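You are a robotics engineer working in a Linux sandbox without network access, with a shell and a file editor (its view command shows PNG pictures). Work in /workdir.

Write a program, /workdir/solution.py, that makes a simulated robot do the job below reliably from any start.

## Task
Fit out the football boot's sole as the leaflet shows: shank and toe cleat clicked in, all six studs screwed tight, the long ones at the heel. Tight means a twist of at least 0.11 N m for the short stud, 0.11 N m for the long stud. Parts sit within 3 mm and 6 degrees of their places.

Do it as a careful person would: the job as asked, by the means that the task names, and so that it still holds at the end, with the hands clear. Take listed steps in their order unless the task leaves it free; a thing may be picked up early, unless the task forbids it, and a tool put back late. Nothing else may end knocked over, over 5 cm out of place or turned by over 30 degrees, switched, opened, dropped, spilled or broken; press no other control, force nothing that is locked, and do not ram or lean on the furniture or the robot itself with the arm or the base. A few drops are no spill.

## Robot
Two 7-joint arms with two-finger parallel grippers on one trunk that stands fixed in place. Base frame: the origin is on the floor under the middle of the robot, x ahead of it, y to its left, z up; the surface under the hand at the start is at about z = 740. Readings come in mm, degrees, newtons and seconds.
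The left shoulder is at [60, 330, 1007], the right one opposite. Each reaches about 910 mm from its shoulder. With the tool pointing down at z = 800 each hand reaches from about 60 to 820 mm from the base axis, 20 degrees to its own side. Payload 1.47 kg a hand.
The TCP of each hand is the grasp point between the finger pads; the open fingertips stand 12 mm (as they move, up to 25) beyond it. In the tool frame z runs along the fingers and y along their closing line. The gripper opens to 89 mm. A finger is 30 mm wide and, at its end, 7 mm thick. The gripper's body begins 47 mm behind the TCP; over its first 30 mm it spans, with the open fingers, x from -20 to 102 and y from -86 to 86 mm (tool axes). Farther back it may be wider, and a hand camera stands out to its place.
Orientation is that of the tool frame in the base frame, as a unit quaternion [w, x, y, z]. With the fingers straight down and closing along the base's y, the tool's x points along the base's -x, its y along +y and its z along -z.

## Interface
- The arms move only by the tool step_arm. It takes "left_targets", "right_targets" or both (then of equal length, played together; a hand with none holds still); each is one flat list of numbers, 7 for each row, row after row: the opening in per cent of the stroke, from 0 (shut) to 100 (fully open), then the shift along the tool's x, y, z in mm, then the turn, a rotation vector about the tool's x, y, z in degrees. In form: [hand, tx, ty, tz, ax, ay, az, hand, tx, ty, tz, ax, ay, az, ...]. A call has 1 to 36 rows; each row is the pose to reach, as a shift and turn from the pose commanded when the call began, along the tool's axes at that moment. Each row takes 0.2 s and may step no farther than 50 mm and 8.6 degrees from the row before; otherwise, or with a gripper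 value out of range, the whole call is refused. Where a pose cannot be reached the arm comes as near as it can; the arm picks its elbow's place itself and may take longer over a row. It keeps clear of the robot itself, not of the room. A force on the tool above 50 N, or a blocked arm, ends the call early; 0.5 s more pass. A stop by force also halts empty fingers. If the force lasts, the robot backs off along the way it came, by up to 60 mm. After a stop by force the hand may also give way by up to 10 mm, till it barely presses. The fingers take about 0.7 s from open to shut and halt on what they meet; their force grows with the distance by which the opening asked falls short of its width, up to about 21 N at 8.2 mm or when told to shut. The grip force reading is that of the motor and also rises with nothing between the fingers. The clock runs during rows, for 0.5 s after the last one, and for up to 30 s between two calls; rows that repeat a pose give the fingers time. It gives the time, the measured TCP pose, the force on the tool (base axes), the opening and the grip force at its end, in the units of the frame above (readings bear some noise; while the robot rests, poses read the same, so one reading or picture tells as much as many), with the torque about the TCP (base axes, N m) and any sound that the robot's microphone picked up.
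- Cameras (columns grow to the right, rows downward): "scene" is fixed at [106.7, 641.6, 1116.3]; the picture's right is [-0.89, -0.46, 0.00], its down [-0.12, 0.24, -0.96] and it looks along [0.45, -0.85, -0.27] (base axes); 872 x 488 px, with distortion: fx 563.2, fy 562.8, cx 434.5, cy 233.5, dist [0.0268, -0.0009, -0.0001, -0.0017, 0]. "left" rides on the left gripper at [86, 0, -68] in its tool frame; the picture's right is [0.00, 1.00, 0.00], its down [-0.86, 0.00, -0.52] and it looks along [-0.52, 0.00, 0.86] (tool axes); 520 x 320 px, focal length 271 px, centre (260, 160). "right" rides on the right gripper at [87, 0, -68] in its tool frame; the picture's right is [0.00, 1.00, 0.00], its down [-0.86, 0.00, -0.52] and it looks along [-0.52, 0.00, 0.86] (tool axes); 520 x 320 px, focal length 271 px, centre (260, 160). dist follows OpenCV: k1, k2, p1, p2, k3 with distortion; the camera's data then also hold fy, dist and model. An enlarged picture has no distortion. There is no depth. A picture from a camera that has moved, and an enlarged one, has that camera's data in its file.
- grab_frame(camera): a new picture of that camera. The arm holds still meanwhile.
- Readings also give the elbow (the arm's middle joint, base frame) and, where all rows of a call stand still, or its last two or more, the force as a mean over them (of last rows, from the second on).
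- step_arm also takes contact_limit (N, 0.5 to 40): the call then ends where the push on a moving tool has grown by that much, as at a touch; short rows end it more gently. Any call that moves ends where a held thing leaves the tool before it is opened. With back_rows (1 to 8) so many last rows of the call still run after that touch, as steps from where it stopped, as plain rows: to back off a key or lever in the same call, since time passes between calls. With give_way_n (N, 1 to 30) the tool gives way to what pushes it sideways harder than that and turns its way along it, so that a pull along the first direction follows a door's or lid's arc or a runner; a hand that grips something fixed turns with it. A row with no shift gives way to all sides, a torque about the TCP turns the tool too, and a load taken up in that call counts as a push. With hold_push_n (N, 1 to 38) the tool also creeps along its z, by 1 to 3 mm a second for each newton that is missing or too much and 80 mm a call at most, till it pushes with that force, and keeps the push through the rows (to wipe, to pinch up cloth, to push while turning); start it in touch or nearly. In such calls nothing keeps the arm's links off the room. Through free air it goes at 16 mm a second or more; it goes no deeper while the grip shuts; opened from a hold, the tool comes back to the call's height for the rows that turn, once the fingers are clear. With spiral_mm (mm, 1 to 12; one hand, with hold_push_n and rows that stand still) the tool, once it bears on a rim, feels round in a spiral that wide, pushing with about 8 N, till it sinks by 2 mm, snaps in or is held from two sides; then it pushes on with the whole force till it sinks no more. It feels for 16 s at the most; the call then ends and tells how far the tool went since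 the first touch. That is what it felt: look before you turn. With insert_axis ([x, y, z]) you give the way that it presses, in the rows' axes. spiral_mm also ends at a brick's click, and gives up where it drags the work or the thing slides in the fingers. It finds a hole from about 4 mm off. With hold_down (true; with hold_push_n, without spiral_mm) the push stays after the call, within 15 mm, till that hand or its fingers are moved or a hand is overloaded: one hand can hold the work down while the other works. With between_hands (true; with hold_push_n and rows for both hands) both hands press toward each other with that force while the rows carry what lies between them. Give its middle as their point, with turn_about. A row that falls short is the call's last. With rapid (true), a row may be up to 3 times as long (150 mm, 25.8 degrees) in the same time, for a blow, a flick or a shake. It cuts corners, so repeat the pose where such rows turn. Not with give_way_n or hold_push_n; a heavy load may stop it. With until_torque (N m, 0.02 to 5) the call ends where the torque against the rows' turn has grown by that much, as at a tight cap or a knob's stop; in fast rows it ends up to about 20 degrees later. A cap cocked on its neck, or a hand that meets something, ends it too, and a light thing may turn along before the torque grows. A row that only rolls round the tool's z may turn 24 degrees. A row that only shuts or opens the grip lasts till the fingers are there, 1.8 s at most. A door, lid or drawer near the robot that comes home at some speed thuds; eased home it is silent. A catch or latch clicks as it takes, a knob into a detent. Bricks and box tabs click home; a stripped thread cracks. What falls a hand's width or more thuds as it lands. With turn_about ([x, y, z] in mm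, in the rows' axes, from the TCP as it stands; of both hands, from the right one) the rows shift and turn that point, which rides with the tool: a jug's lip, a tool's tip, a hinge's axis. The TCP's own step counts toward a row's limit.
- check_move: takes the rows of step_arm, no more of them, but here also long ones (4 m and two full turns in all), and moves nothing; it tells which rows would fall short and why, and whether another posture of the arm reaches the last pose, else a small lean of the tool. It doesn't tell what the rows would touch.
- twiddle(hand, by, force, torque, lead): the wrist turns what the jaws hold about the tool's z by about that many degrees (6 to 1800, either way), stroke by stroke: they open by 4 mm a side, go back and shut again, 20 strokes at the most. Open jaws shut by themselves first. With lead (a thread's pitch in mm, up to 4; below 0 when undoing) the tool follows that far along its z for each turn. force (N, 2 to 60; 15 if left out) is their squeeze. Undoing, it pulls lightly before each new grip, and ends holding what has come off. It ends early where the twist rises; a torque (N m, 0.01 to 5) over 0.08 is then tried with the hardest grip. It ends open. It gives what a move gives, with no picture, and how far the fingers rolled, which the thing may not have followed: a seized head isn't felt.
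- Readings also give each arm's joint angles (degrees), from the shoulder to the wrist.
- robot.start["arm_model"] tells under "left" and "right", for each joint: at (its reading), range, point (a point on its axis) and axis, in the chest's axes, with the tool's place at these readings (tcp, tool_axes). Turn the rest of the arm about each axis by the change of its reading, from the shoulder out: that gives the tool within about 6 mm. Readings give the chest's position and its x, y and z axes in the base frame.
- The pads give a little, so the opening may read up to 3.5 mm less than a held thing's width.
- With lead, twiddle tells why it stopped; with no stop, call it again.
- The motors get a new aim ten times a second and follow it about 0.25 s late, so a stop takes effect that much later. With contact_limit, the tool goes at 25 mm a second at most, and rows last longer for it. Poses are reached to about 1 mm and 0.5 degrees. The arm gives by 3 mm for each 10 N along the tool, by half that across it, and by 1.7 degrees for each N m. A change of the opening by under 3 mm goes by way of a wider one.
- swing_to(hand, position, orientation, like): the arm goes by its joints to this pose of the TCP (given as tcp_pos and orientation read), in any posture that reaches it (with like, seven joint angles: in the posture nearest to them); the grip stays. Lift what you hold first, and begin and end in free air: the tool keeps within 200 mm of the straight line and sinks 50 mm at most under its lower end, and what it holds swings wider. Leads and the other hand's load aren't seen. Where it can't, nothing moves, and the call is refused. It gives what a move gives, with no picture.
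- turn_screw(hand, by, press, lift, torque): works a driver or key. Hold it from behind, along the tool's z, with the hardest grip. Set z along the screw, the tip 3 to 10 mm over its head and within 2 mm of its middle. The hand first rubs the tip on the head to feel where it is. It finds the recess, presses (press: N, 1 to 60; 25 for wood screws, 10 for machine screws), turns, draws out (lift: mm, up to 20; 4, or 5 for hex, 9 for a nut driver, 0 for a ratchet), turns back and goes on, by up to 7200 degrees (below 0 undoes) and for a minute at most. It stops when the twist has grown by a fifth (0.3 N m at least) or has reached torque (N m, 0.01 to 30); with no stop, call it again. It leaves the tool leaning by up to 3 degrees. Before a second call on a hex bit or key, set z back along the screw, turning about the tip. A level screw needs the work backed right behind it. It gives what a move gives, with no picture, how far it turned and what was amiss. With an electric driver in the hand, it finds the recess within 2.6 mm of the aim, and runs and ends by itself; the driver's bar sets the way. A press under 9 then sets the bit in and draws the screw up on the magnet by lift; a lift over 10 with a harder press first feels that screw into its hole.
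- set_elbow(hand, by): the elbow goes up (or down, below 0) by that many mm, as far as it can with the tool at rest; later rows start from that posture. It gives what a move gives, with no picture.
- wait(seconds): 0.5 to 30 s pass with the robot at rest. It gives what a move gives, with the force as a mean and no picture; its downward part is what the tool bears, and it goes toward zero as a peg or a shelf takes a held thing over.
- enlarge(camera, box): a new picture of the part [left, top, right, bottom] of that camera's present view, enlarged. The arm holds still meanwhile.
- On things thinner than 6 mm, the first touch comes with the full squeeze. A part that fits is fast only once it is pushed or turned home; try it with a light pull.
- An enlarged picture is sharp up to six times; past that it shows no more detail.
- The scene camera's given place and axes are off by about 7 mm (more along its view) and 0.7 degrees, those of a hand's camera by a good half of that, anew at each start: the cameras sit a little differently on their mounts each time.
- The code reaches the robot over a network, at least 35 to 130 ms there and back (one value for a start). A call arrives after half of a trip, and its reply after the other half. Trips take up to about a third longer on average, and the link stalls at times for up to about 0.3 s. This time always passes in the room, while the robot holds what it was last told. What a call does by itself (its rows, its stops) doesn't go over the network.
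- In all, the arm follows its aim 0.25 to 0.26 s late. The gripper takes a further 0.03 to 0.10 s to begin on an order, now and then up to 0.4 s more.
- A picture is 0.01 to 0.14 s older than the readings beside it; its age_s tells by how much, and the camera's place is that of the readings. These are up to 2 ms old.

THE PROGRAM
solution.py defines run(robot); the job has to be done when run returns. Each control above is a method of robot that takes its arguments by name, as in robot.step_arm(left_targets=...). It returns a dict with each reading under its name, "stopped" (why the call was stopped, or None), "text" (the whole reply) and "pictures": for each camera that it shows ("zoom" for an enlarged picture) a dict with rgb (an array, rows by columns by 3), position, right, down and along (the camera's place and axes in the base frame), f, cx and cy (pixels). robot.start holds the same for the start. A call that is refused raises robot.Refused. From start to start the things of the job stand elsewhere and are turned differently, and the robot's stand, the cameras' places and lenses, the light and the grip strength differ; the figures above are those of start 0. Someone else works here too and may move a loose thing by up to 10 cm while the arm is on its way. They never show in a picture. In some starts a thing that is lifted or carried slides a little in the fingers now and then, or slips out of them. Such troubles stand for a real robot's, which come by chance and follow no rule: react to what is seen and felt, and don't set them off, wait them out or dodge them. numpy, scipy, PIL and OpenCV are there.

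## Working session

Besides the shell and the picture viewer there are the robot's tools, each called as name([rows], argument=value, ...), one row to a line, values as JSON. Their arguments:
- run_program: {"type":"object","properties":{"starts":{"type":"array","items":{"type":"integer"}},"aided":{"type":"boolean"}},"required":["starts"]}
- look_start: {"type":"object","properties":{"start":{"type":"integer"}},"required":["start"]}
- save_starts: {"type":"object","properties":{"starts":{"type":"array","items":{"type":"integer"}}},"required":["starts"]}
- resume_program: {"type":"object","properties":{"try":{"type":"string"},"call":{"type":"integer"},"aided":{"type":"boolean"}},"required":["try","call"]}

Start 0 reads:
clock: 0.0
left_tcp_pos: [386.8, 62.3, 1105.2]
left_orientation: [0.0, -0.001, 1.0, 0.0]
left_force: [-0.5, -0.6, 0.4]
left_wrist_torque: [0.0, -0.03, 0.01]
left_finger_gap: 88.7
left_grip_force: 0.0
left_joint angles: [34.6, -10.5, 4.2, 105.5, 0.8, 85.0, -141.3]
left_elbow: [53.4, 328.5, 1304.7]
right_tcp_pos: [359.8, -291.0, 1119.1]
right_orientation: [0.001, -0.001, 1.0, 0.001]
right_force: [0.2, -0.4, 0.3]
right_wrist_torque: [0.02, 0.03, 0.0]
right_finger_gap: 88.9
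right_grip_force: 0.1
right_joint angles: [75.0, -50.1, -37.7, 119.5, -28.6, 102.1, -138.0]
right_elbow: [39.8, -530.7, 1227.2]
chest position: [0.1, -0.2, 1007.2]
chest axes: [[1.0, 0.0004, 0.0], [-0.0004, 1.0, 0.0], [0.0, 0.0, 1.0]]
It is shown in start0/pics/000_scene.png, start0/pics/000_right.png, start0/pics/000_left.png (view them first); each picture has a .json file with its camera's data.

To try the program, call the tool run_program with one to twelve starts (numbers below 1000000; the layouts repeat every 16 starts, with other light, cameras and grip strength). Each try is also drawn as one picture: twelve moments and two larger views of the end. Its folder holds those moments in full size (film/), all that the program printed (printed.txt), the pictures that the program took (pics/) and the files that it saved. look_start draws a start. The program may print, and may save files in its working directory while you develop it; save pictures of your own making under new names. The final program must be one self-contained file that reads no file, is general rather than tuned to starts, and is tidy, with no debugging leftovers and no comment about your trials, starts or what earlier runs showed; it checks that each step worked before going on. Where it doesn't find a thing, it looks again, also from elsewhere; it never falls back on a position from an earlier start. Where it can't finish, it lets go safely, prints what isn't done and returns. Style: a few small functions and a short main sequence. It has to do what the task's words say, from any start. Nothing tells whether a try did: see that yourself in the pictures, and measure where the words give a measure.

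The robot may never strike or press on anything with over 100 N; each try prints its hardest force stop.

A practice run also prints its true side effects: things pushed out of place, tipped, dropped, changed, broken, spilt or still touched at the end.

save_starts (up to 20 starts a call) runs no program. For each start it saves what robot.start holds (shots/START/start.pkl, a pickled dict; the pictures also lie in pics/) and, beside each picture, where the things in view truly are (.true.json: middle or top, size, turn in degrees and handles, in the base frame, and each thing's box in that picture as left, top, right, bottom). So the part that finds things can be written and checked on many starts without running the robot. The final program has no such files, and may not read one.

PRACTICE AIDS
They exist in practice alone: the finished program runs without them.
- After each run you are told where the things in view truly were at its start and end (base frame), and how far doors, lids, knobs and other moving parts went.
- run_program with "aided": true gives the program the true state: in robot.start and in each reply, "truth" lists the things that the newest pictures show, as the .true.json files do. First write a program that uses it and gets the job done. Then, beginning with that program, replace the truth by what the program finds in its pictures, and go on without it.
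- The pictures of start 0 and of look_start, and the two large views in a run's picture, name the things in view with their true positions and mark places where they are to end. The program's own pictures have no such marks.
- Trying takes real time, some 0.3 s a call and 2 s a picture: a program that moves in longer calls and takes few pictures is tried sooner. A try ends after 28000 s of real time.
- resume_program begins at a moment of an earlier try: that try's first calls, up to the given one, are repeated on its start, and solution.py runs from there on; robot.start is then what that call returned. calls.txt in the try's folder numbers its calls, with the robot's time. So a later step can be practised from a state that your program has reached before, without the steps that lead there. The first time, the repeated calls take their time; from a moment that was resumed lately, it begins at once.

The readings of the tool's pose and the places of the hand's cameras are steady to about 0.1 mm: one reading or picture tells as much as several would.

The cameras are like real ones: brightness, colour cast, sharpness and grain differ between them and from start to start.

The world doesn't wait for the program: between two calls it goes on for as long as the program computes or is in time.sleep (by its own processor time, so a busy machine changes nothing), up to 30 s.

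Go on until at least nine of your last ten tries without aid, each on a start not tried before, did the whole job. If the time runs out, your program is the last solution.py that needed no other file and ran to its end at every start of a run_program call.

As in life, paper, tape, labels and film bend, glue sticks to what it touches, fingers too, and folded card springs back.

```bash
cd /workdir; ls -laR . | head -50; cat start0/pics/*.json; nproc; python3 -c "import cv2, scipy, numpy; print(cv2.__version__, scipy.__version__, numpy.__version__)"
```

```text
.:
total 16
drwxr-xr-x  4 agent agent 4096 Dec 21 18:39 .
drwxr-xr-x 22 root  root  4096 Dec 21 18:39 ..
drwxr-xr-x  2 agent agent 4096 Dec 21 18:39 pics
drwxr-xr-x  3 agent agent 4096 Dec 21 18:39 start0

./pics:
total 8
drwxr-xr-x 2 agent agent 4096 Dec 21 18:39 .
drwxr-xr-x 4 agent agent 4096 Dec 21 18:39 ..

./start0:
total 12
drwxr-xr-x 3 agent agent 4096 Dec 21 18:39 .
drwxr-xr-x 4 agent agent 4096 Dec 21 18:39 ..
drwxr-xr-x 2 agent agent 4096 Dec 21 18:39 pics

./start0/pics:
total 996
drwxr-xr-x 2 agent agent   4096 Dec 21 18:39 .
drwxr-xr-x 3 agent agent   4096 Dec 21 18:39 ..
-rw-r--r-- 1 agent agent    190 Jan  1  1970 000_left.json
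-rw-r--r-- 1 agent agent 241271 Jan  1  1970 000_left.png
-rw-r--r-- 1 agent agent    195 Jan  1  1970 000_right.json
-rw-r--r-- 1 agent agent 201602 Jan  1  1970 000_right.png
-rw-r--r-- 1 agent agent    276 Jan  1  1970 000_scene.json
-rw-r--r-- 1 agent agent 551934 Jan  1  1970 000_scene.png
{"position": [300.1, 62.9, 1173.6], "right": [-0.001, 1.0, 0.001], "down": [0.8568, 0.0004, 0.5156], "along": [0.5156, 0.0015, -0.8568], "f": 270.9, "cx": 260.0, "cy": 160.0, "age_s": 0.114}{"position": [273.7, -291.3, 1186.3], "right": [-0.0018, 1.0, 0.0032], "down": [0.8562, -0.0001, 0.5166], "along": [0.5166, 0.0037, -0.8562], "f": 270.9, "cx": 260.0, "cy": 160.0, "age_s": 0.115}{"position": [106.7, 641.6, 1116.3], "right": [-0.886, -0.4638, 0.0], "down": [-0.1244, 0.2377, -0.9633], "along": [0.4468, -0.8535, -0.2683], "f": 563.2, "cx": 434.5, "cy": 233.5, "fy": 562.8, "dist": [0.0268, -0.0009, -0.0001, -0.0017, 0], "model": "radial", "age_s": 0.105}2
4.12.0 1.16.1 2.3.5
```

View /workdir/start0/pics/000_scene.png

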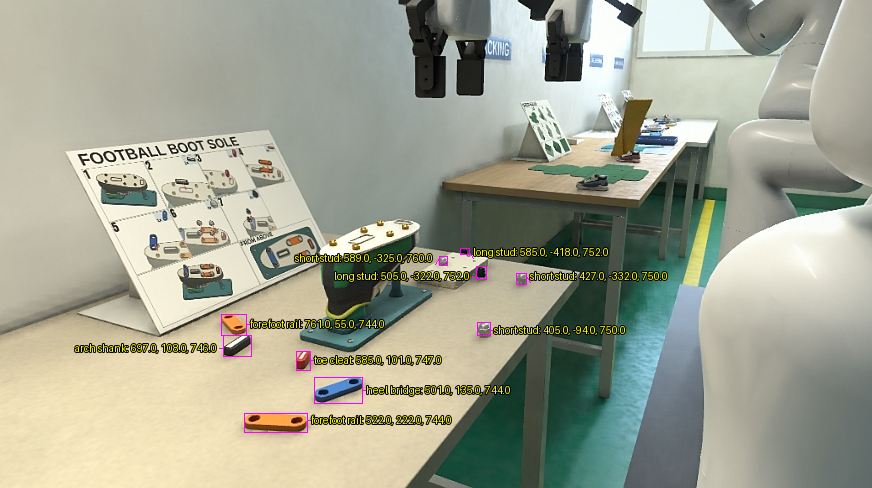

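View /workdir/start0/pics/000_right.png

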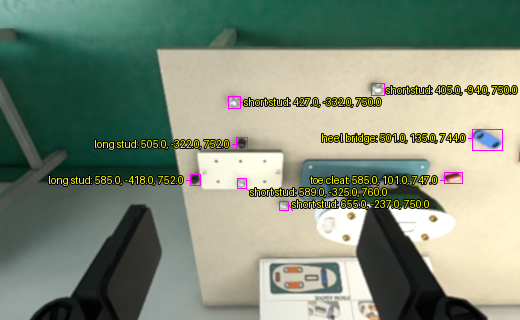

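View /workdir/start0/pics/000_left.png

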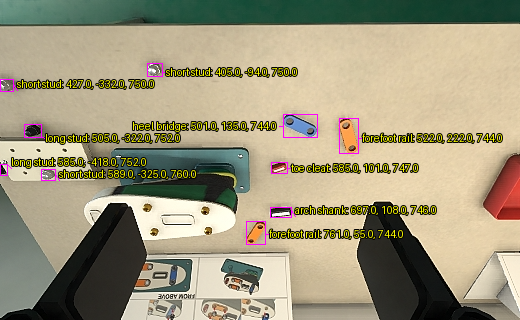

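```bash
cd /workdir; cat > solution.py <<'EOF'
import numpy as np, cv2
def save(n, p):
    cv2.imwrite(n, cv2.cvtColor(p['rgb'], cv2.COLOR_RGB2BGR))
def run(robot):
    s = robot.start
    for k,v in s.items():
        if k!='pictures': print(k, ':', v)
    print({k:{a:(b if a!='rgb' else b.shape) for a,b in v.items()} for k,v in s['pictures'].items()})
    r = robot.enlarge(camera='scene', box=[60,120,340,340])
    print(r['text'])
    save('leaf.png', r['pictures']['zoom'])
    r = robot.enlarge(camera='scene', box=[290,200,450,350])
    save('boot.png', r['pictures']['zoom'])
    r = robot.enlarge(camera='left', box=[70,140,260,260])
    save('boot2.png', r['pictures']['zoom'])
    print({k:{a:(b if a!='rgb' else b.shape) for a,b in v.items()} for k,v in r['pictures'].items()})
EOF
```

```text
(no output)
```

run_program(starts=[0], aided=true)

```text
start 0: the program ran to its end; ended at 0 s after 3 calls; force stops 0; side effects: none; picture: runs/001_start0/film.png
truly, at the start (base frame, mm): forefoot rail middle [761.0, 55.0, 744.0], turned 154.0 degrees; forefoot rail middle [522.0, 222.0, 744.0], turned 22.0 degrees; heel bridge middle [501.0, 135.0, 744.0], turned -116.0 degrees; arch shank middle [697.0, 108.0, 746.0], turned 98.0 degrees; toe cleat middle [585.0, 101.0, 747.0], turned 21.0 degrees; short stud middle [405.0, -94.0, 750.0], turned 161.0 degrees; short stud middle [427.0, -332.0, 750.0], turned -177.0 degrees; short stud middle [655.0, -237.0, 750.0], turned 120.0 degrees; short stud middle [589.0, -325.0, 760.0], turned -39.0 degrees; long stud middle [505.0, -322.0, 752.0], turned 131.0 degrees; long stud middle [585.0, -418.0, 752.0], turned -113.0 degrees
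truly, at the end (base frame, mm): forefoot rail middle [761.0, 55.0, 744.0], turned 154.0 degrees; forefoot rail middle [522.0, 222.0, 744.0], turned 22.0 degrees; heel bridge middle [501.0, 135.0, 744.0], turned -116.0 degrees; arch shank middle [697.0, 108.0, 746.0], turned 98.0 degrees; toe cleat middle [585.0, 101.0, 747.0], turned 21.0 degrees; short stud middle [405.0, -94.0, 750.0], turned 161.0 degrees; short stud middle [427.0, -332.0, 750.0], turned -177.0 degrees; short stud middle [655.0, -237.0, 750.0], turned 120.0 degrees; short stud middle [589.0, -325.0, 760.0], turned -39.0 degrees; long stud middle [505.0, -322.0, 752.0], turned 131.0 degrees; long stud middle [585.0, -418.0, 752.0], turned -113.0 degrees
.0], [-175.0, 175.0]], 'point': [[60.0, 330.0, 0.0], [60.0, 330.0, 0.0], [16.1, 360.4, 288.1], [56.3, 327.9, 297.6], [327.3, 109.7, 345.0], [327.3, 109.7, 345.0], [386.6, 62.2, 248.1]], 'axis': [[0.0, 0.0, -1.0], [0.5685, 0.8227, 0.0], [0.1499, -0.1036, -0.9833], [0.6258, 0.7799, 0.0132], [-0.7777, 0.6226, 0.087], [0.6249, 0.7807, 0.0001], [-0.0003, 0.0002, 1.0]], 'slides': [False, False, False, False, False, False, False], 'tcp': [386.7, 62.2, 98.3], 'tool_axes': [[-1.0, -0.0006, -0.0003], [-0.0006, 1.0, -0.0002], [0.0003, -0.0002, -1.0]]}, 'right': {'at': [75.05, -50.07, -37.71, 119.54, -28.64, 102.06, -138.02], 'range': [[-175.0, 175.0], [-116.0, 118.0], [-175.0, 175.0], [-3.0, 181.0], [-175.0, 175.0], [-95.0, 178.0], [-175.0, 175.0]], 'point': [[60.0, -330.0, 0.0], [60.0, -330.0, 0.0], [2.0, -547.1, 188.0], [39.9, -529.6, 219.9], [302.7, -342.6, 358.7], [302.7, -342.6, 358.7], [359.3, -291.4, 261.9]], 'axis': [[0.0, 0.0, 1.0], [-0.9661, 0.258, 0.0], [-0.1979, -0.7409, 0.6418], [-0.6631, 0.5834, 0.469], [0.7256, 0.6548, 0.2114], [-0.6701, 0.7423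, 0.0006], [0.0015, 0.0021, -1.0]], 'slides': [False, False, False, False, False, False, False], 'tcp': [359.5, -291.1, 112.1], 'tool_axes': [[-1.0, -0.0015, -0.0015], [-0.0015, 1.0, 0.0021], [0.0015, 0.0021, -1.0]]}}
{'scene': {'position': array([ 106.7,  641.6, 1116.3]), 'right': array([-0.886 , -0.4638,  0.    ]), 'down': array([-0.1244,  0.2377, -0.9633]), 'along': array([ 0.4468, -0.8535, -0.2683]), 'f': 563.2, 'cx': 434.5, 'cy': 233.5, 'fy': 562.8, 'dist': array([ 0.0268, -0.0009, -0.0001, -0.0017,  0.    ]), 'model': 'radial', 'age_s': 0.105, 'rgb': (488, 872, 3)}, 'right': {'position': array([ 273.7, -291.3, 1186.3]), 'right': array([-0.0018,  1.    ,  0.0032]), 'down': array([ 8.562e-01, -1.000e-04,  5.166e-01]), 'along': array([ 0.5166,  0.0037, -0.8562]), 'f': 270.9, 'cx': 260.0, 'cy': 160.0, 'age_s': 0.115, 'rgb': (320, 520, 3)}, 'left': {'position': array([ 300.1,   62.9, 1173.6]), 'right': array([-0.001,  1.   ,  0.001]), 'down': array([8.568e-01, 4.000e-04, 5.156e-01]), 'along': array([ 0.5156,  0.0015, -0.8568]), 'f': 270.9, 'cx': 260.0, 'cy': 160.0, 'age_s': 0.114, 'rgb': (320, 520, 3)}}
2.22 times; it has an f, cx and cy of its own
{'zoom': {'position': array([ 300.1,   62.8, 1173.5]), 'right': array([-6.0e-04,  1.0e+00,  1.1e-03]), 'down': array([ 0.857 , -0.    ,  0.5154]), 'along': array([ 0.5154,  0.0014, -0.857 ]), 'f': 722.5, 'cx': 513.3, 'cy': 53.3, 'age_s': 0.115, 'rgb': (320, 520, 3)}}
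```

save_starts(starts=[0,1,2,3,4,5,6,7,8,9,10,11,12,13,14,15])

```text
shots/0: start.pkl, pics/000_scene.true.json, pics/000_right.true.json, pics/000_left.true.json
shots/1: start.pkl, pics/000_scene.true.json, pics/000_right.true.json, pics/000_left.true.json
shots/2: start.pkl, pics/000_scene.true.json, pics/000_right.true.json, pics/000_left.true.json
shots/3: start.pkl, pics/000_scene.true.json, pics/000_right.true.json, pics/000_left.true.json
shots/4: start.pkl, pics/000_scene.true.json, pics/000_right.true.json, pics/000_left.true.json
shots/5: start.pkl, pics/000_scene.true.json, pics/000_right.true.json, pics/000_left.true.json
shots/6: start.pkl, pics/000_scene.true.json, pics/000_right.true.json, pics/000_left.true.json
shots/7: start.pkl, pics/000_scene.true.json, pics/000_right.true.json, pics/000_left.true.json
shots/8: start.pkl, pics/000_scene.true.json, pics/000_right.true.json, pics/000_left.true.json
shots/9: start.pkl, pics/000_scene.true.json, pics/000_right.true.json, pics/000_left.true.json
shots/10: start.pkl, pics/000_scene.true.json, pics/000_right.true.json, pics/000_left.true.json
shots/11: start.pkl, pics/000_scene.true.json, pics/000_right.true.json, pics/000_left.true.json
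shots/12: start.pkl, pics/000_scene.true.json, pics/000_right.true.json, pics/000_left.true.json
shots/13: start.pkl, pics/000_scene.true.json, pics/000_right.true.json, pics/000_left.true.json
shots/14: start.pkl, pics/000_scene.true.json, pics/000_right.true.json, pics/000_left.true.json
shots/15: start.pkl, pics/000_scene.true.json, pics/000_right.true.json, pics/000_left.true.json
```

```bash
cd /workdir; ls -R runs/001_start0; cat runs/001_start0/printed.txt | cut -c1-3000; cat shots/0/pics/000_left.true.json; cat runs/001_start0/calls.txt
```

```text
runs/001_start0:
boot.png
boot2.png
calls.txt
film
film.png
leaf.png
pics
printed.txt
solution.py

runs/001_start0/film:
00_0s.png
01_0s.png
02_0s.png
03_0s.png
04_0s.png
05_0s.png
06_0s.png
07_0s.png
08_0s.png
09_0s.png
10_0s.png
11_0s.png

runs/001_start0/pics:
000_left.json
000_left.png
000_right.json
000_right.png
000_scene.json
000_scene.png
001_zoom.json
001_zoom.png
002_zoom.json
002_zoom.png
003_zoom.json
003_zoom.png
stopped : None
text : clock: 0.0
left_tcp_pos: [386.8, 62.3, 1105.2]
left_orientation: [0.0, -0.001, 1.0, 0.0]
left_force: [-0.5, -0.6, 0.4]
left_wrist_torque: [0.0, -0.03, 0.01]
left_finger_gap: 88.7
left_grip_force: 0.0
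left_joint angles: [34.6, -10.5, 4.2, 105.5, 0.8, 85.0, -141.3]
left_elbow: [53.4, 328.5, 1304.7]
right_tcp_pos: [359.8, -291.0, 1119.1]
right_orientation: [0.001, -0.001, 1.0, 0.001]
right_force: [0.2, -0.4, 0.3]
right_wrist_torque: [0.02, 0.03, 0.0]
right_finger_gap: 88.9
right_grip_force: 0.1
right_joint angles: [75.0, -50.1, -37.7, 119.5, -28.6, 102.1, -138.0]
right_elbow: [39.8, -530.7, 1227.2]
chest position: [0.1, -0.2, 1007.2]
chest axes: [[1.0, 0.0004, 0.0], [-0.0004, 1.0, 0.0], [0.0, 0.0, 1.0]]
clock : 0.0
left_tcp_pos : [386.8, 62.3, 1105.2]
left_orientation : [0.0, -0.001, 1.0, 0.0]
left_force : [-0.5, -0.6, 0.4]
left_wrist_torque : [0.0, -0.03, 0.01]
left_finger_gap : 88.7
left_grip_force : 0.0
left_joint angles : [34.6, -10.5, 4.2, 105.5, 0.8, 85.0, -141.3]
left_elbow : [53.4, 328.5, 1304.7]
right_tcp_pos : [359.8, -291.0, 1119.1]
right_orientation : [0.001, -0.001, 1.0, 0.001]
right_force : [0.2, -0.4, 0.3]
right_wrist_torque : [0.02, 0.03, 0.0]
right_finger_gap : 88.9
right_grip_force : 0.1
right_joint angles : [75.0, -50.1, -37.7, 119.5, -28.6, 102.1, -138.0]
right_elbow : [39.8, -530.7, 1227.2]
chest position : [0.1, -0.2, 1007.2]
chest axes : [[1.0, 0.0004, 0.0], [-0.0004, 1.0, 0.0], [0.0, 0.0, 1.0]]
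truth : [{'name': 'forefoot rail', 'centre': [761.0, 55.0, 744.0], 'size': [69.0, 21.0, 8.0], 'yaw': 154.0, 'tilt': 0, 'foot_top_z': [740.0, 748.0]}, {'name': 'forefoot rail', 'centre': [522.0, 222.0, 744.0], 'size': [69.0, 21.0, 8.0], 'yaw': 22.0, 'tilt': 0, 'foot_top_z': [740.0, 748.0]}, {'name': 'heel bridge', 'centre': [501.0, 135.0, 744.0], 'size': [62.0, 21.0, 8.0], 'yaw': -116.0, 'tilt': 0, 'foot_top_z': [740.0, 748.0]}, {'name': 'arch shank', 'centre': [697.0, 108.0, 746.0], 'size': [44.0, 16.0, 12.0], 'yaw': 98.0, 'tilt': 0, 'foot_top_z': [740.0, 752.0]}, {'name': 'toe cleat', 'centre': [585.0, 101.0, 747.0], 'size': [12.0, 28.0, 14.0], 'yaw': 21.0, 'tilt': 0, 'foot_top_z': [740.0, 754.0]}, {'name': 'short stud', 'centre': [405.0, -94.0, 750.0], 'size': [20.0, 17.0, 20.0], 'yaw': 161.0, 'tilt': 0, 'foot_top_z': [740.0, 759.0]}, {'name': 'short stud', 'centre': [427.0, -332.0, 750.0], 'size': [20.0, 17.0, 20.0], 'yaw': -177.0, 'tilt': 0, 'foot_top_z': [740.0, 759.0]}, {'name': 'short stud', 'centre': [655.0, -237.0, 750.0], 'size': [20.0, 17.0, 20.0], 'yaw': 120.0, 'tilt': 0, 'foot_top_z': [740.0, 759.0]}, {'name': 'short stud', 'centre': [589.0, -325.0, 760.0], 'size': [20.0, 17.0, 20.0], 'yaw': -39.0, 'tilt': 0, 'foot_top_z': [750.0, 770.0]}, {'name': 'long stud', 'centre': [505.0, -322.0, 752.0], 'size': [20.0, 17.0, 24.0], 'yaw': 131.0, 'tilt': 0, 'foot_top_z': [740.0, 763.0]}, {'name': 'long stud', 'centre': [585.0, -418.0, 752.0], 'size': [20.0, 17.0, 24.0], 'yaw': -113.0, 'tilt': 0, 'foot_top_z': [740.0, 763.0]}]
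arm_model : {'left': {'at': [34.65, -10.5, 4.17, 105.46, 0.76, 84.99, -141.29], 'range': [[-175.0, 175.0], [-116.0, 118.0], [-175.0, 175.0], [-3.0, 181.0], [-175.0, 175.0], [-95.0, 178.0], [-175.0, 175.0]], 'point': [[60.0, 330.0, 0.0], [60.0, 330.0, 0.0], [16.1, 360.4, 288.1], [56.3, 327.9, 297.6], [327.3, 109.7, 345.0], [327.3, 109.7, 345.0], [386.6, 62.2, 248.1]], 'axis': [[0.0, 0.0, -1.0], [0.5685, 0.8227, 0.0], [0.1499, -0.1036, -0.9833], [0.6258, 0.7799, 0.0132], [-0.7777, 0.6226, 0.087], [0.6249, 0.7807, 0.0001], [-0.0003, 0.0002, 1.0]], 'slides': [False, False, False, False, False, False, False], 'tcp': [386.7, 62.2, 98.3], 'tool_axes': [[-1.0, -0.0006, -0.0003], [-0.0006, 1.0, -0.0002], [0.0003, -0.0002, -1.0]]}, 'right': {'at': [75.05, -50.07, -37.71, 119.54, -28.64, 102.06, -138.02], 'range': [[-175.0, 175.0], [-116.0, 118.0], [-175.0, 175.0], [-3.0, 181.0], [-175.0, 175.0], [-95.0, 178.0], [-175.0, 175.0]], 'point': [[60.0, -330.0, 0.0], [60.0, -330.0, 0.0], [2.0, -547.1, 188.0], [39.9, -529.6, 219.9], [302.7, -342.6, 358.7], [302.7, -342.6, 358.7], [359.3, -291.4, 261.9]], 'axis': [[0.0, 0.0, 1.0], [-0.9661, 0.258, 0.0], [-0.1979, -0.7409, 0.6418], [-0.6631, 0.5834, 0.469], [0.7256, 0.6548, 0.2114], [-0.6701, 0.7423, 0.0006], [0.0015, 0.0021, -1.0]], 'slides': [False, False, False, False, False, False, False], 'tcp': [359.5, -291.1, 112.1], 'tool_axes': [[-1.0, -0.0015, -0.0015], [-0.0015, 1.0, 0.0021], [0.0015, 0.0021, -1.0]]}}
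{'scene': {'position': array([ 106.7,  641.6, 1116.3]), 'right': array([-0.886 , -0.4638,  0.    ]), 'down': array([-0.1244,  0.2377, -0.9633]), 'along': array([ 0.4468, -0.8535, -0.2683]), 'f': 563.2, 'cx': 434.5, 'cy': 233.5, 'fy': 562.8, 'dist': array([ 0.0268, -0.0009, -0.0001, -0.0017,  0.    ]), 'model': 'radial', 'age_s': 0.105, 'rgb': (488, 872, 3)}, 'right': {'position': array([ 273.7, -291.3, 1186.3]), 'right': array([-0.0018,  1.    ,  0.0032]), 'down': array([ 8.562e-01, -1.000e-04,  5.166e-01]), 'along': array([ 0.5166,  0.0037, -0.8562]), 'f': 270.9, 'cx': 260.0, 'cy': 160.0, 'age_s': 0.115, 'rgb': (320, 520, 3)}, 'left': {'position': array([ 300.1,   62.9, 1173.6]), 'right': array([-0.001,  1.   ,  0.001]), 'down': array([8.568e-01, 4.000e-04, 5.156e-01]), 'along': array([ 0.5156,  0.0015, -0.8568]), 'f': 270.9, 'cx': 260.0, 'cy': 160.0, 'age_s': 0.114, 'rgb': (320, 520, 3)}}
2.22 times; it has an f, cx and cy of its own
{'zoom': {'position': array([ 300.1,   62.8, 1173.5]), 'right': array([-6.0e-04,  1.0e+00,  1.1e-03]), 'down': array([ 0.857 , -0.    ,  0.5154]), 'along': array([ 0.5154,  0.0014, -0.857 ]), 'f': 722.5, 'cx': 513.3, 'cy': 53.3, 'age_s': 0.115, 'rgb': (320, 520, 3)}}
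{"time_s": 0.0, "things": [{"name": "forefoot rail", "centre": [761.0, 55.0, 744.0], "size": [69.0, 21.0, 8.0], "yaw": 154.0, "tilt": 0, "foot_top_z": [740.0, 748.0], "box": [246, 221, 265, 244]}, {"name": "forefoot rail", "centre": [522.0, 222.0, 744.0], "size": [69.0, 21.0, 8.0], "yaw": 22.0, "tilt": 0, "foot_top_z": [740.0, 748.0], "box": [339, 118, 358, 153]}, {"name": "heel bridge", "centre": [501.0, 135.0, 744.0], "size": [62.0, 21.0, 8.0], "yaw": -116.0, "tilt": 0, "foot_top_z": [740.0, 748.0], "box": [283, 114, 317, 137]}, {"name": "arch shank", "centre": [697.0, 108.0, 746.0], "size": [44.0, 16.0, 12.0], "yaw": 98.0, "tilt": 0, "foot_top_z": [740.0, 752.0], "box": [270, 207, 291, 217]}, {"name": "toe cleat", "centre": [585.0, 101.0, 747.0], "size": [12.0, 28.0, 14.0], "yaw": 21.0, "tilt": 0, "foot_top_z": [740.0, 754.0], "box": [271, 162, 287, 173]}, {"name": "short stud", "centre": [405.0, -94.0, 750.0], "size": [20.0, 17.0, 20.0], "yaw": 161.0, "tilt": 0, "foot_top_z": [740.0, 759.0], "box": [147, 63, 162, 76]}, {"name": "short stud", "centre": [427.0, -332.0, 750.0], "size": [20.0, 17.0, 20.0], "yaw": -177.0, "tilt": 0, "foot_top_z": [740.0, 759.0], "box": [0, 79, 13, 91]}, {"name": "short stud", "centre": [655.0, -237.0, 750.0], "size": [20.0, 17.0, 20.0], "yaw": 120.0, "tilt": 0, "foot_top_z": [740.0, 759.0]}, {"name": "short stud", "centre": [589.0, -325.0, 760.0], "size": [20.0, 17.0, 20.0], "yaw": -39.0, "tilt": 0, "foot_top_z": [750.0, 770.0], "box": [41, 169, 55, 180]}, {"name": "long stud", "centre": [505.0, -322.0, 752.0], "size": [20.0, 17.0, 24.0], "yaw": 131.0, "tilt": 0, "foot_top_z": [740.0, 763.0], "box": [24, 124, 41, 137]}, {"name": "long stud", "centre": [585.0, -418.0, 752.0], "size": [20.0, 17.0, 24.0], "yaw": -113.0, "tilt": 0, "foot_top_z":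 [740.0, 763.0], "box": [0, 164, 7, 175]}]}1 0.1 s enlarge
2 0.2 s enlarge
3 0.4 s enlarge
```

View /workdir/runs/001_start0/film.png

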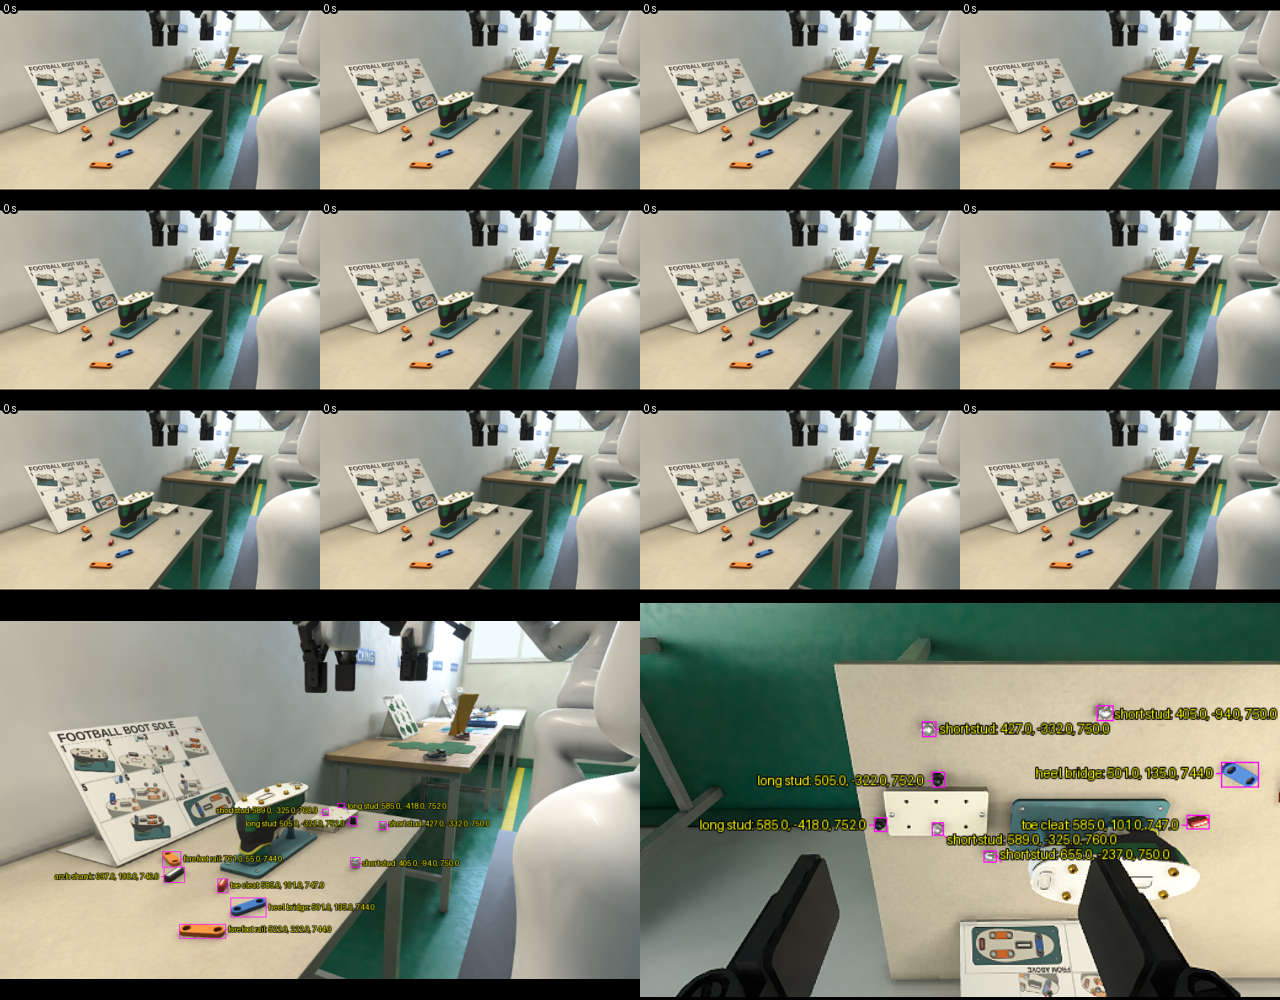

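View /workdir/runs/001_start0/leaf.png

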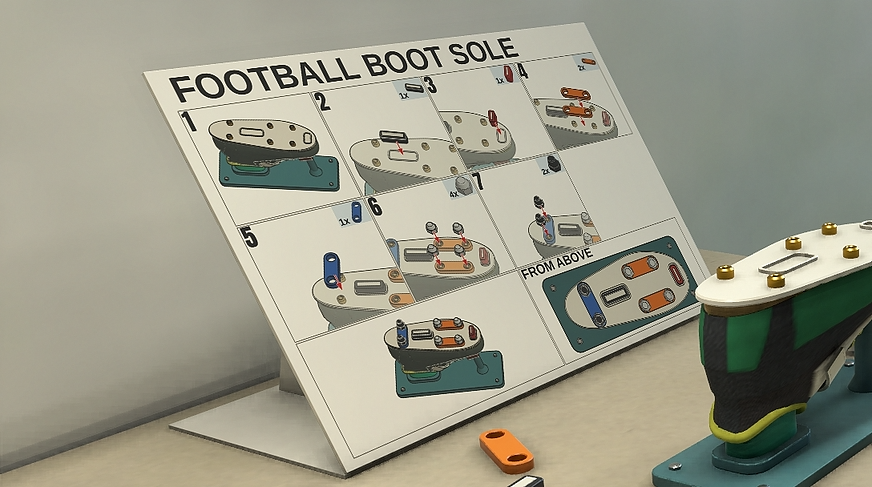

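View /workdir/runs/001_start0/boot.png

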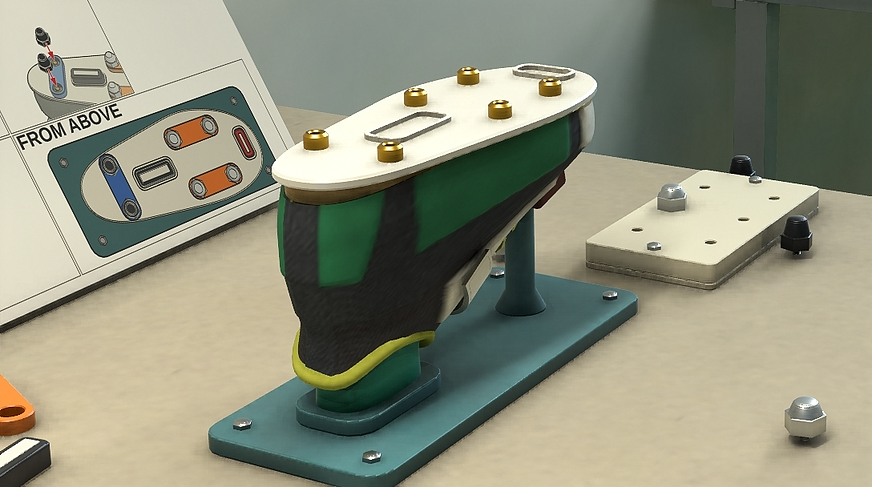

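```bash
cd /workdir; cat > mont.py <<'EOF'
import sys, cv2, numpy as np
def mont(files, cols, out, scale=1.0, label=True):
    ims=[cv2.imread(f) if isinstance(f,str) else f for f in files]
    h=max(i.shape[0] for i in ims); w=max(i.shape[1] for i in ims)
    rows=(len(ims)+cols-1)//cols
    M=np.zeros((rows*h,cols*w,3),np.uint8)
    for k,i in enumerate(ims):
        i=i.copy()
        if label and isinstance(files[k],str): cv2.putText(i,'/'.join(files[k].split('/')[-3:]),(3,12),0,0.4,(0,255,255),1)
        M[(k//cols)*h:(k//cols)*h+i.shape[0],(k%cols)*w:(k%cols)*w+i.shape[1]]=i
    if scale!=1: M=cv2.resize(M,None,fx=scale,fy=scale,interpolation=cv2.INTER_AREA if scale<1 else cv2.INTER_CUBIC)
    cv2.imwrite(out,M)
if __name__=='__main__':
    mont(sys.argv[4:],int(sys.argv[2]),sys.argv[1],float(sys.argv[3]))
EOF
python3 mont.py m1.png 4 0.9 $(for i in $(seq 0 15); do echo shots/$i/pics/000_left.png; done)
python3 mont.py m2.png 4 0.9 $(for i in $(seq 0 15); do echo shots/$i/pics/000_right.png; done)
python3 mont.py m3.png 4 0.55 $(for i in $(seq 0 15); do echo shots/$i/pics/000_scene.png; done)
```

```text
(no output)
```

View /workdir/m1.png

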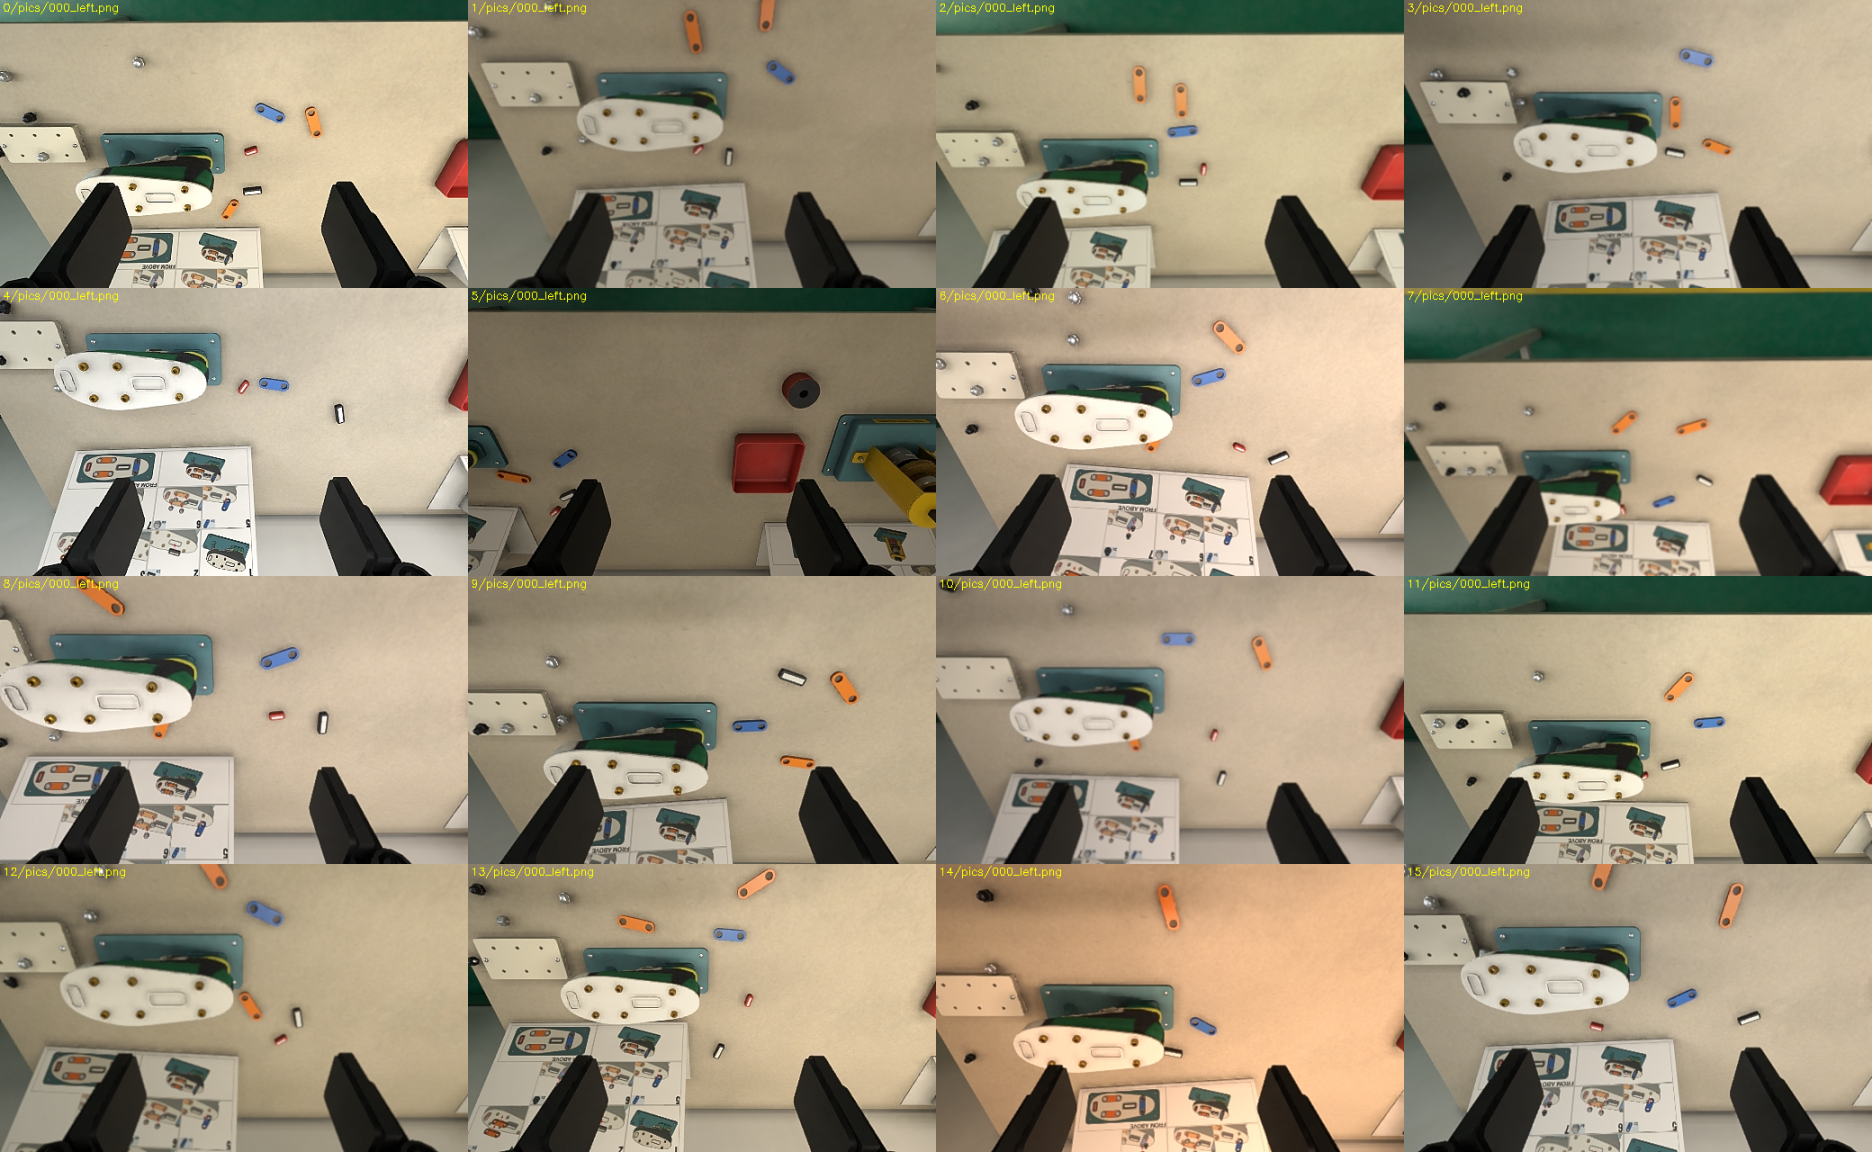

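View /workdir/m3.png

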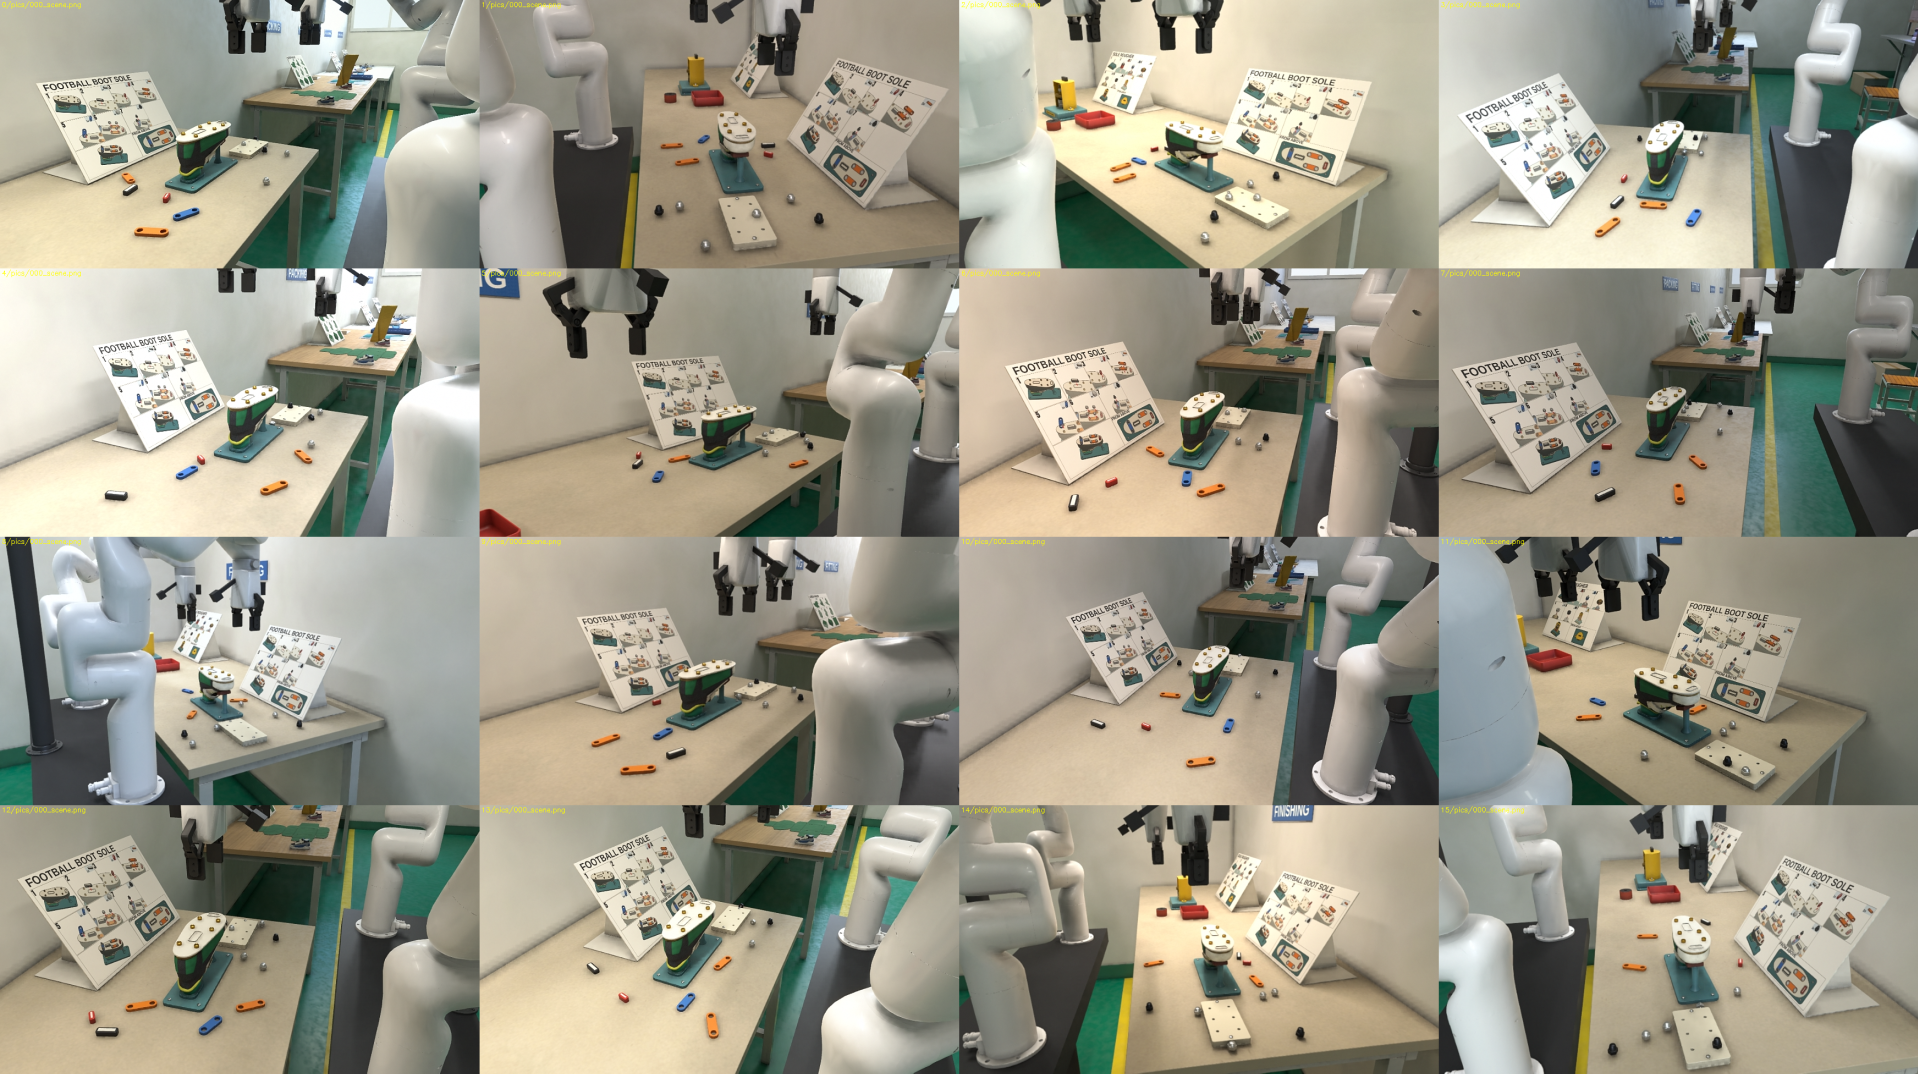

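```bash
cd /workdir; cat > tr.py <<'EOF'
import json, pickle, numpy as np
for s in range(16):
    T={}
    for c in ['scene','left','right']:
        for t in json.load(open(f'shots/{s}/pics/000_{c}.true.json'))['things']:
            T[(t['name'],tuple(t['centre']))]=t
    st=pickle.load(open(f'shots/{s}/start.pkl','rb'))
    print(s, 'L',st['left_tcp_pos'],st['left_orientation'],'R',st['right_tcp_pos'], 'chest', st['chest position'], st['chest axes'][0], len(T))
    print('   ', '; '.join(f"{k[0].split()[0][:5]}{k[0].split()[1][:2]} {int(k[1][0])},{int(k[1][1])},{int(k[1][2])} y{int(t['yaw'])}"+(f" t{t['tilt']}" if t['tilt'] else '') for k,t in sorted(T.items())))
EOF
python3 tr.py
```

```text
0 L [386.8, 62.3, 1105.2] [0.0, -0.001, 1.0, 0.0] R [359.8, -291.0, 1119.1] chest [0.1, -0.2, 1007.2] [1.0, 0.0004, 0.0] 11
    archsh 697,108,746 y98; forefra 522,222,744 y22; forefra 761,55,744 y154; heelbr 501,135,744 y-116; longst 505,-322,752 y131; longst 585,-418,752 y-113; shortst 405,-94,750 y161; shortst 427,-332,750 y-177; shortst 589,-325,760 y-39; shortst 655,-237,750 y120; toecl 585,101,747 y21
1 L [364.0, 144.0, 1134.4] [0.0, 0.0, 1.0, 0.0] R [452.7, -190.1, 1072.9] chest [-0.0, -0.1, 1007.2] [1.0, 0.0, 0.0] 11
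    archsh 587,207,746 y-2; forefra 290,255,744 y-179; forefra 326,132,744 y-169; heelbr 396,296,744 y-124; longst 242,-116,752 y154; longst 565,-201,752 y112; shortst 287,-102,750 y133; shortst 323,-242,750 y-142; shortst 439,-175,760 y-39; shortst 538,-112,750 y-160; toecl 566,137,747 y-133
2 L [374.0, 117.0, 1126.8] [0.0, 0.0, 1.0, 0.0] R [383.0, -259.0, 1123.7] chest [-0.1, 0.0, 1007.1] [1.0, 0.0004, 0.0] 11
    archsh 661,163,746 y90; forefra 430,65,744 y-1; forefra 462,142,744 y-176; heelbr 527,146,744 y-83; longst 466,-255,752 y-87; longst 743,-218,752 y142; shortst 398,-298,750 y-163; shortst 541,-229,760 y-90; shortst 589,-275,760 y-39; shortst 654,-200,750 y116; toecl 622,196,747 y88
3 L [379.0, 98.9, 1130.6] [0.0, 0.0, 1.0, 0.0] R [348.0, -179.6, 1162.2] chest [0.1, 0.0, 1006.9] [1.0, 0.0, 0.0] 11
    archsh 580,179,746 y77; forefra 487,172,744 y-175; forefra 566,270,744 y68; heelbr 380,201,744 y-104; longst 441,-225,762 y-22; longst 646,-206,752 y-135; shortst 407,-133,748 y-31 t90; shortst 410,-269,750 y161; shortst 464,-130,748 y-2 t90; shortst 566,-155,750 y7; toecl 603,69,747 y180
4 L [457.7, 69.0, 1150.1] [0.001, -0.001, 1.0, 0.001] R [365.8, -283.5, 1084.6] chest [0.1, -0.0, 1006.9] [1.0, 0.0004, 0.0] 11
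    archsh 612,301,746 y-162; forefra 337,-49,744 y136; forefra 343,124,744 y64; heelbr 545,152,744 y-98; longst 402,-329,749 y43 t105; longst 489,-371,762 y-5; shortst 338,-119,750 y107; shortst 392,-393,750 y-8; shortst 491,-216,748 y102 t90; shortst 548,-286,750 y-157; toecl 548,90,747 y-124
5 L [349.2, 606.7, 1085.3] [0.0, 0.0, 1.0, 0.0] R [362.8, -147.5, 1109.2] chest [-0.2, -0.1, 1007.0] [1.0, 0.0004, 0.0] 13
    archsh 678,301,746 y118; forefra 342,10,744 y76; forefra 625,193,744 y74; heelbr 574,321,744 y-55; longst 377,-139,752 y-168; longst 458,-250,750 y-81 t38; newro 415,780,758 y-90; redsc 575,740,760 y-90; shortst 415,-189,750 y54; shortst 455,4,750 y133; shortst 539,-175,760 y-39; shortst 539,-129,760 y-56; toecl 730,255,747 y-141
6 L [351.6, 172.0, 1111.7] [0.0, 0.0, 1.0, 0.0] R [362.6, -147.8, 1083.9] chest [0.0, 0.1, 1007.0] [1.0, 0.0004, 0.0] 11
    archsh 601,418,746 y-59; forefra 348,275,744 y49; forefra 553,146,744 y153; heelbr 417,247,744 y-73; longst 281,-34,752 y-66; longst 527,-227,752 y62; shortst 291,29,750 y-3; shortst 353,13,750 y127; shortst 391,-221,760 y-73; shortst 439,-175,760 y-39; toecl 572,326,747 y154
7 L [354.2, 167.1, 1134.0] [0.0, 0.0, 1.0, 0.0] R [432.0, -165.7, 1053.9] chest [0.2, -0.0, 1006.8] [1.0, 0.0004, 0.0] 11
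    archsh 686,327,746 y-122; forefra 523,134,744 y133; forefra 535,281,744 y109; heelbr 761,231,744 y-64; longst 480,-236,752 y-95; longst 639,-271,762 y-5; shortst 493,-59,750 y-178; shortst 529,-315,750 y162; shortst 639,-225,760 y-39; shortst 639,-179,760 y-56; toecl 786,122,747 y103
8 L [405.0, 223.9, 1057.0] [0.001, -0.001, 1.0, 0.0] R [430.3, -170.6, 1068.9] chest [0.1, -0.0, 1006.9] [1.0, 0.0004, 0.0] 12Traceback (most recent call last):
  File "/workdir/tr.py", line 9, in <module>
    print('   ', '; '.join(f"{k[0].split()[0][:5]}{k[0].split()[1][:2]} {int(k[1][0])},{int(k[1][1])},{int(k[1][2])} y{int(t['yaw'])}"+(f" t{t['tilt']}" if t['tilt'] else '') for k,t in sorted(T.items())))
                 ~~~~~~~~~^^^^^^^^^^^^^^^^^^^^^^^^^^^^^^^^^^^^^^^^^^^^^^^^^^^^^^^^^^^^^^^^^^^^^^^^^^^^^^^^^^^^^^^^^^^^^^^^^^^^^^^^^^^^^^^^^^^^^^^^^^^^^^^^^^^^^^^^^^^^^^^^^^^^^^^^^^^^^^^^^^^^^^^^^^^^^^^^^^
  File "/workdir/tr.py", line 9, in <genexpr>
    print('   ', '; '.join(f"{k[0].split()[0][:5]}{k[0].split()[1][:2]} {int(k[1][0])},{int(k[1][1])},{int(k[1][2])} y{int(t['yaw'])}"+(f" t{t['tilt']}" if t['tilt'] else '') for k,t in sorted(T.items())))
                                                   ~~~~~~~~~~~~^^^
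IndexError: list index out of range
```

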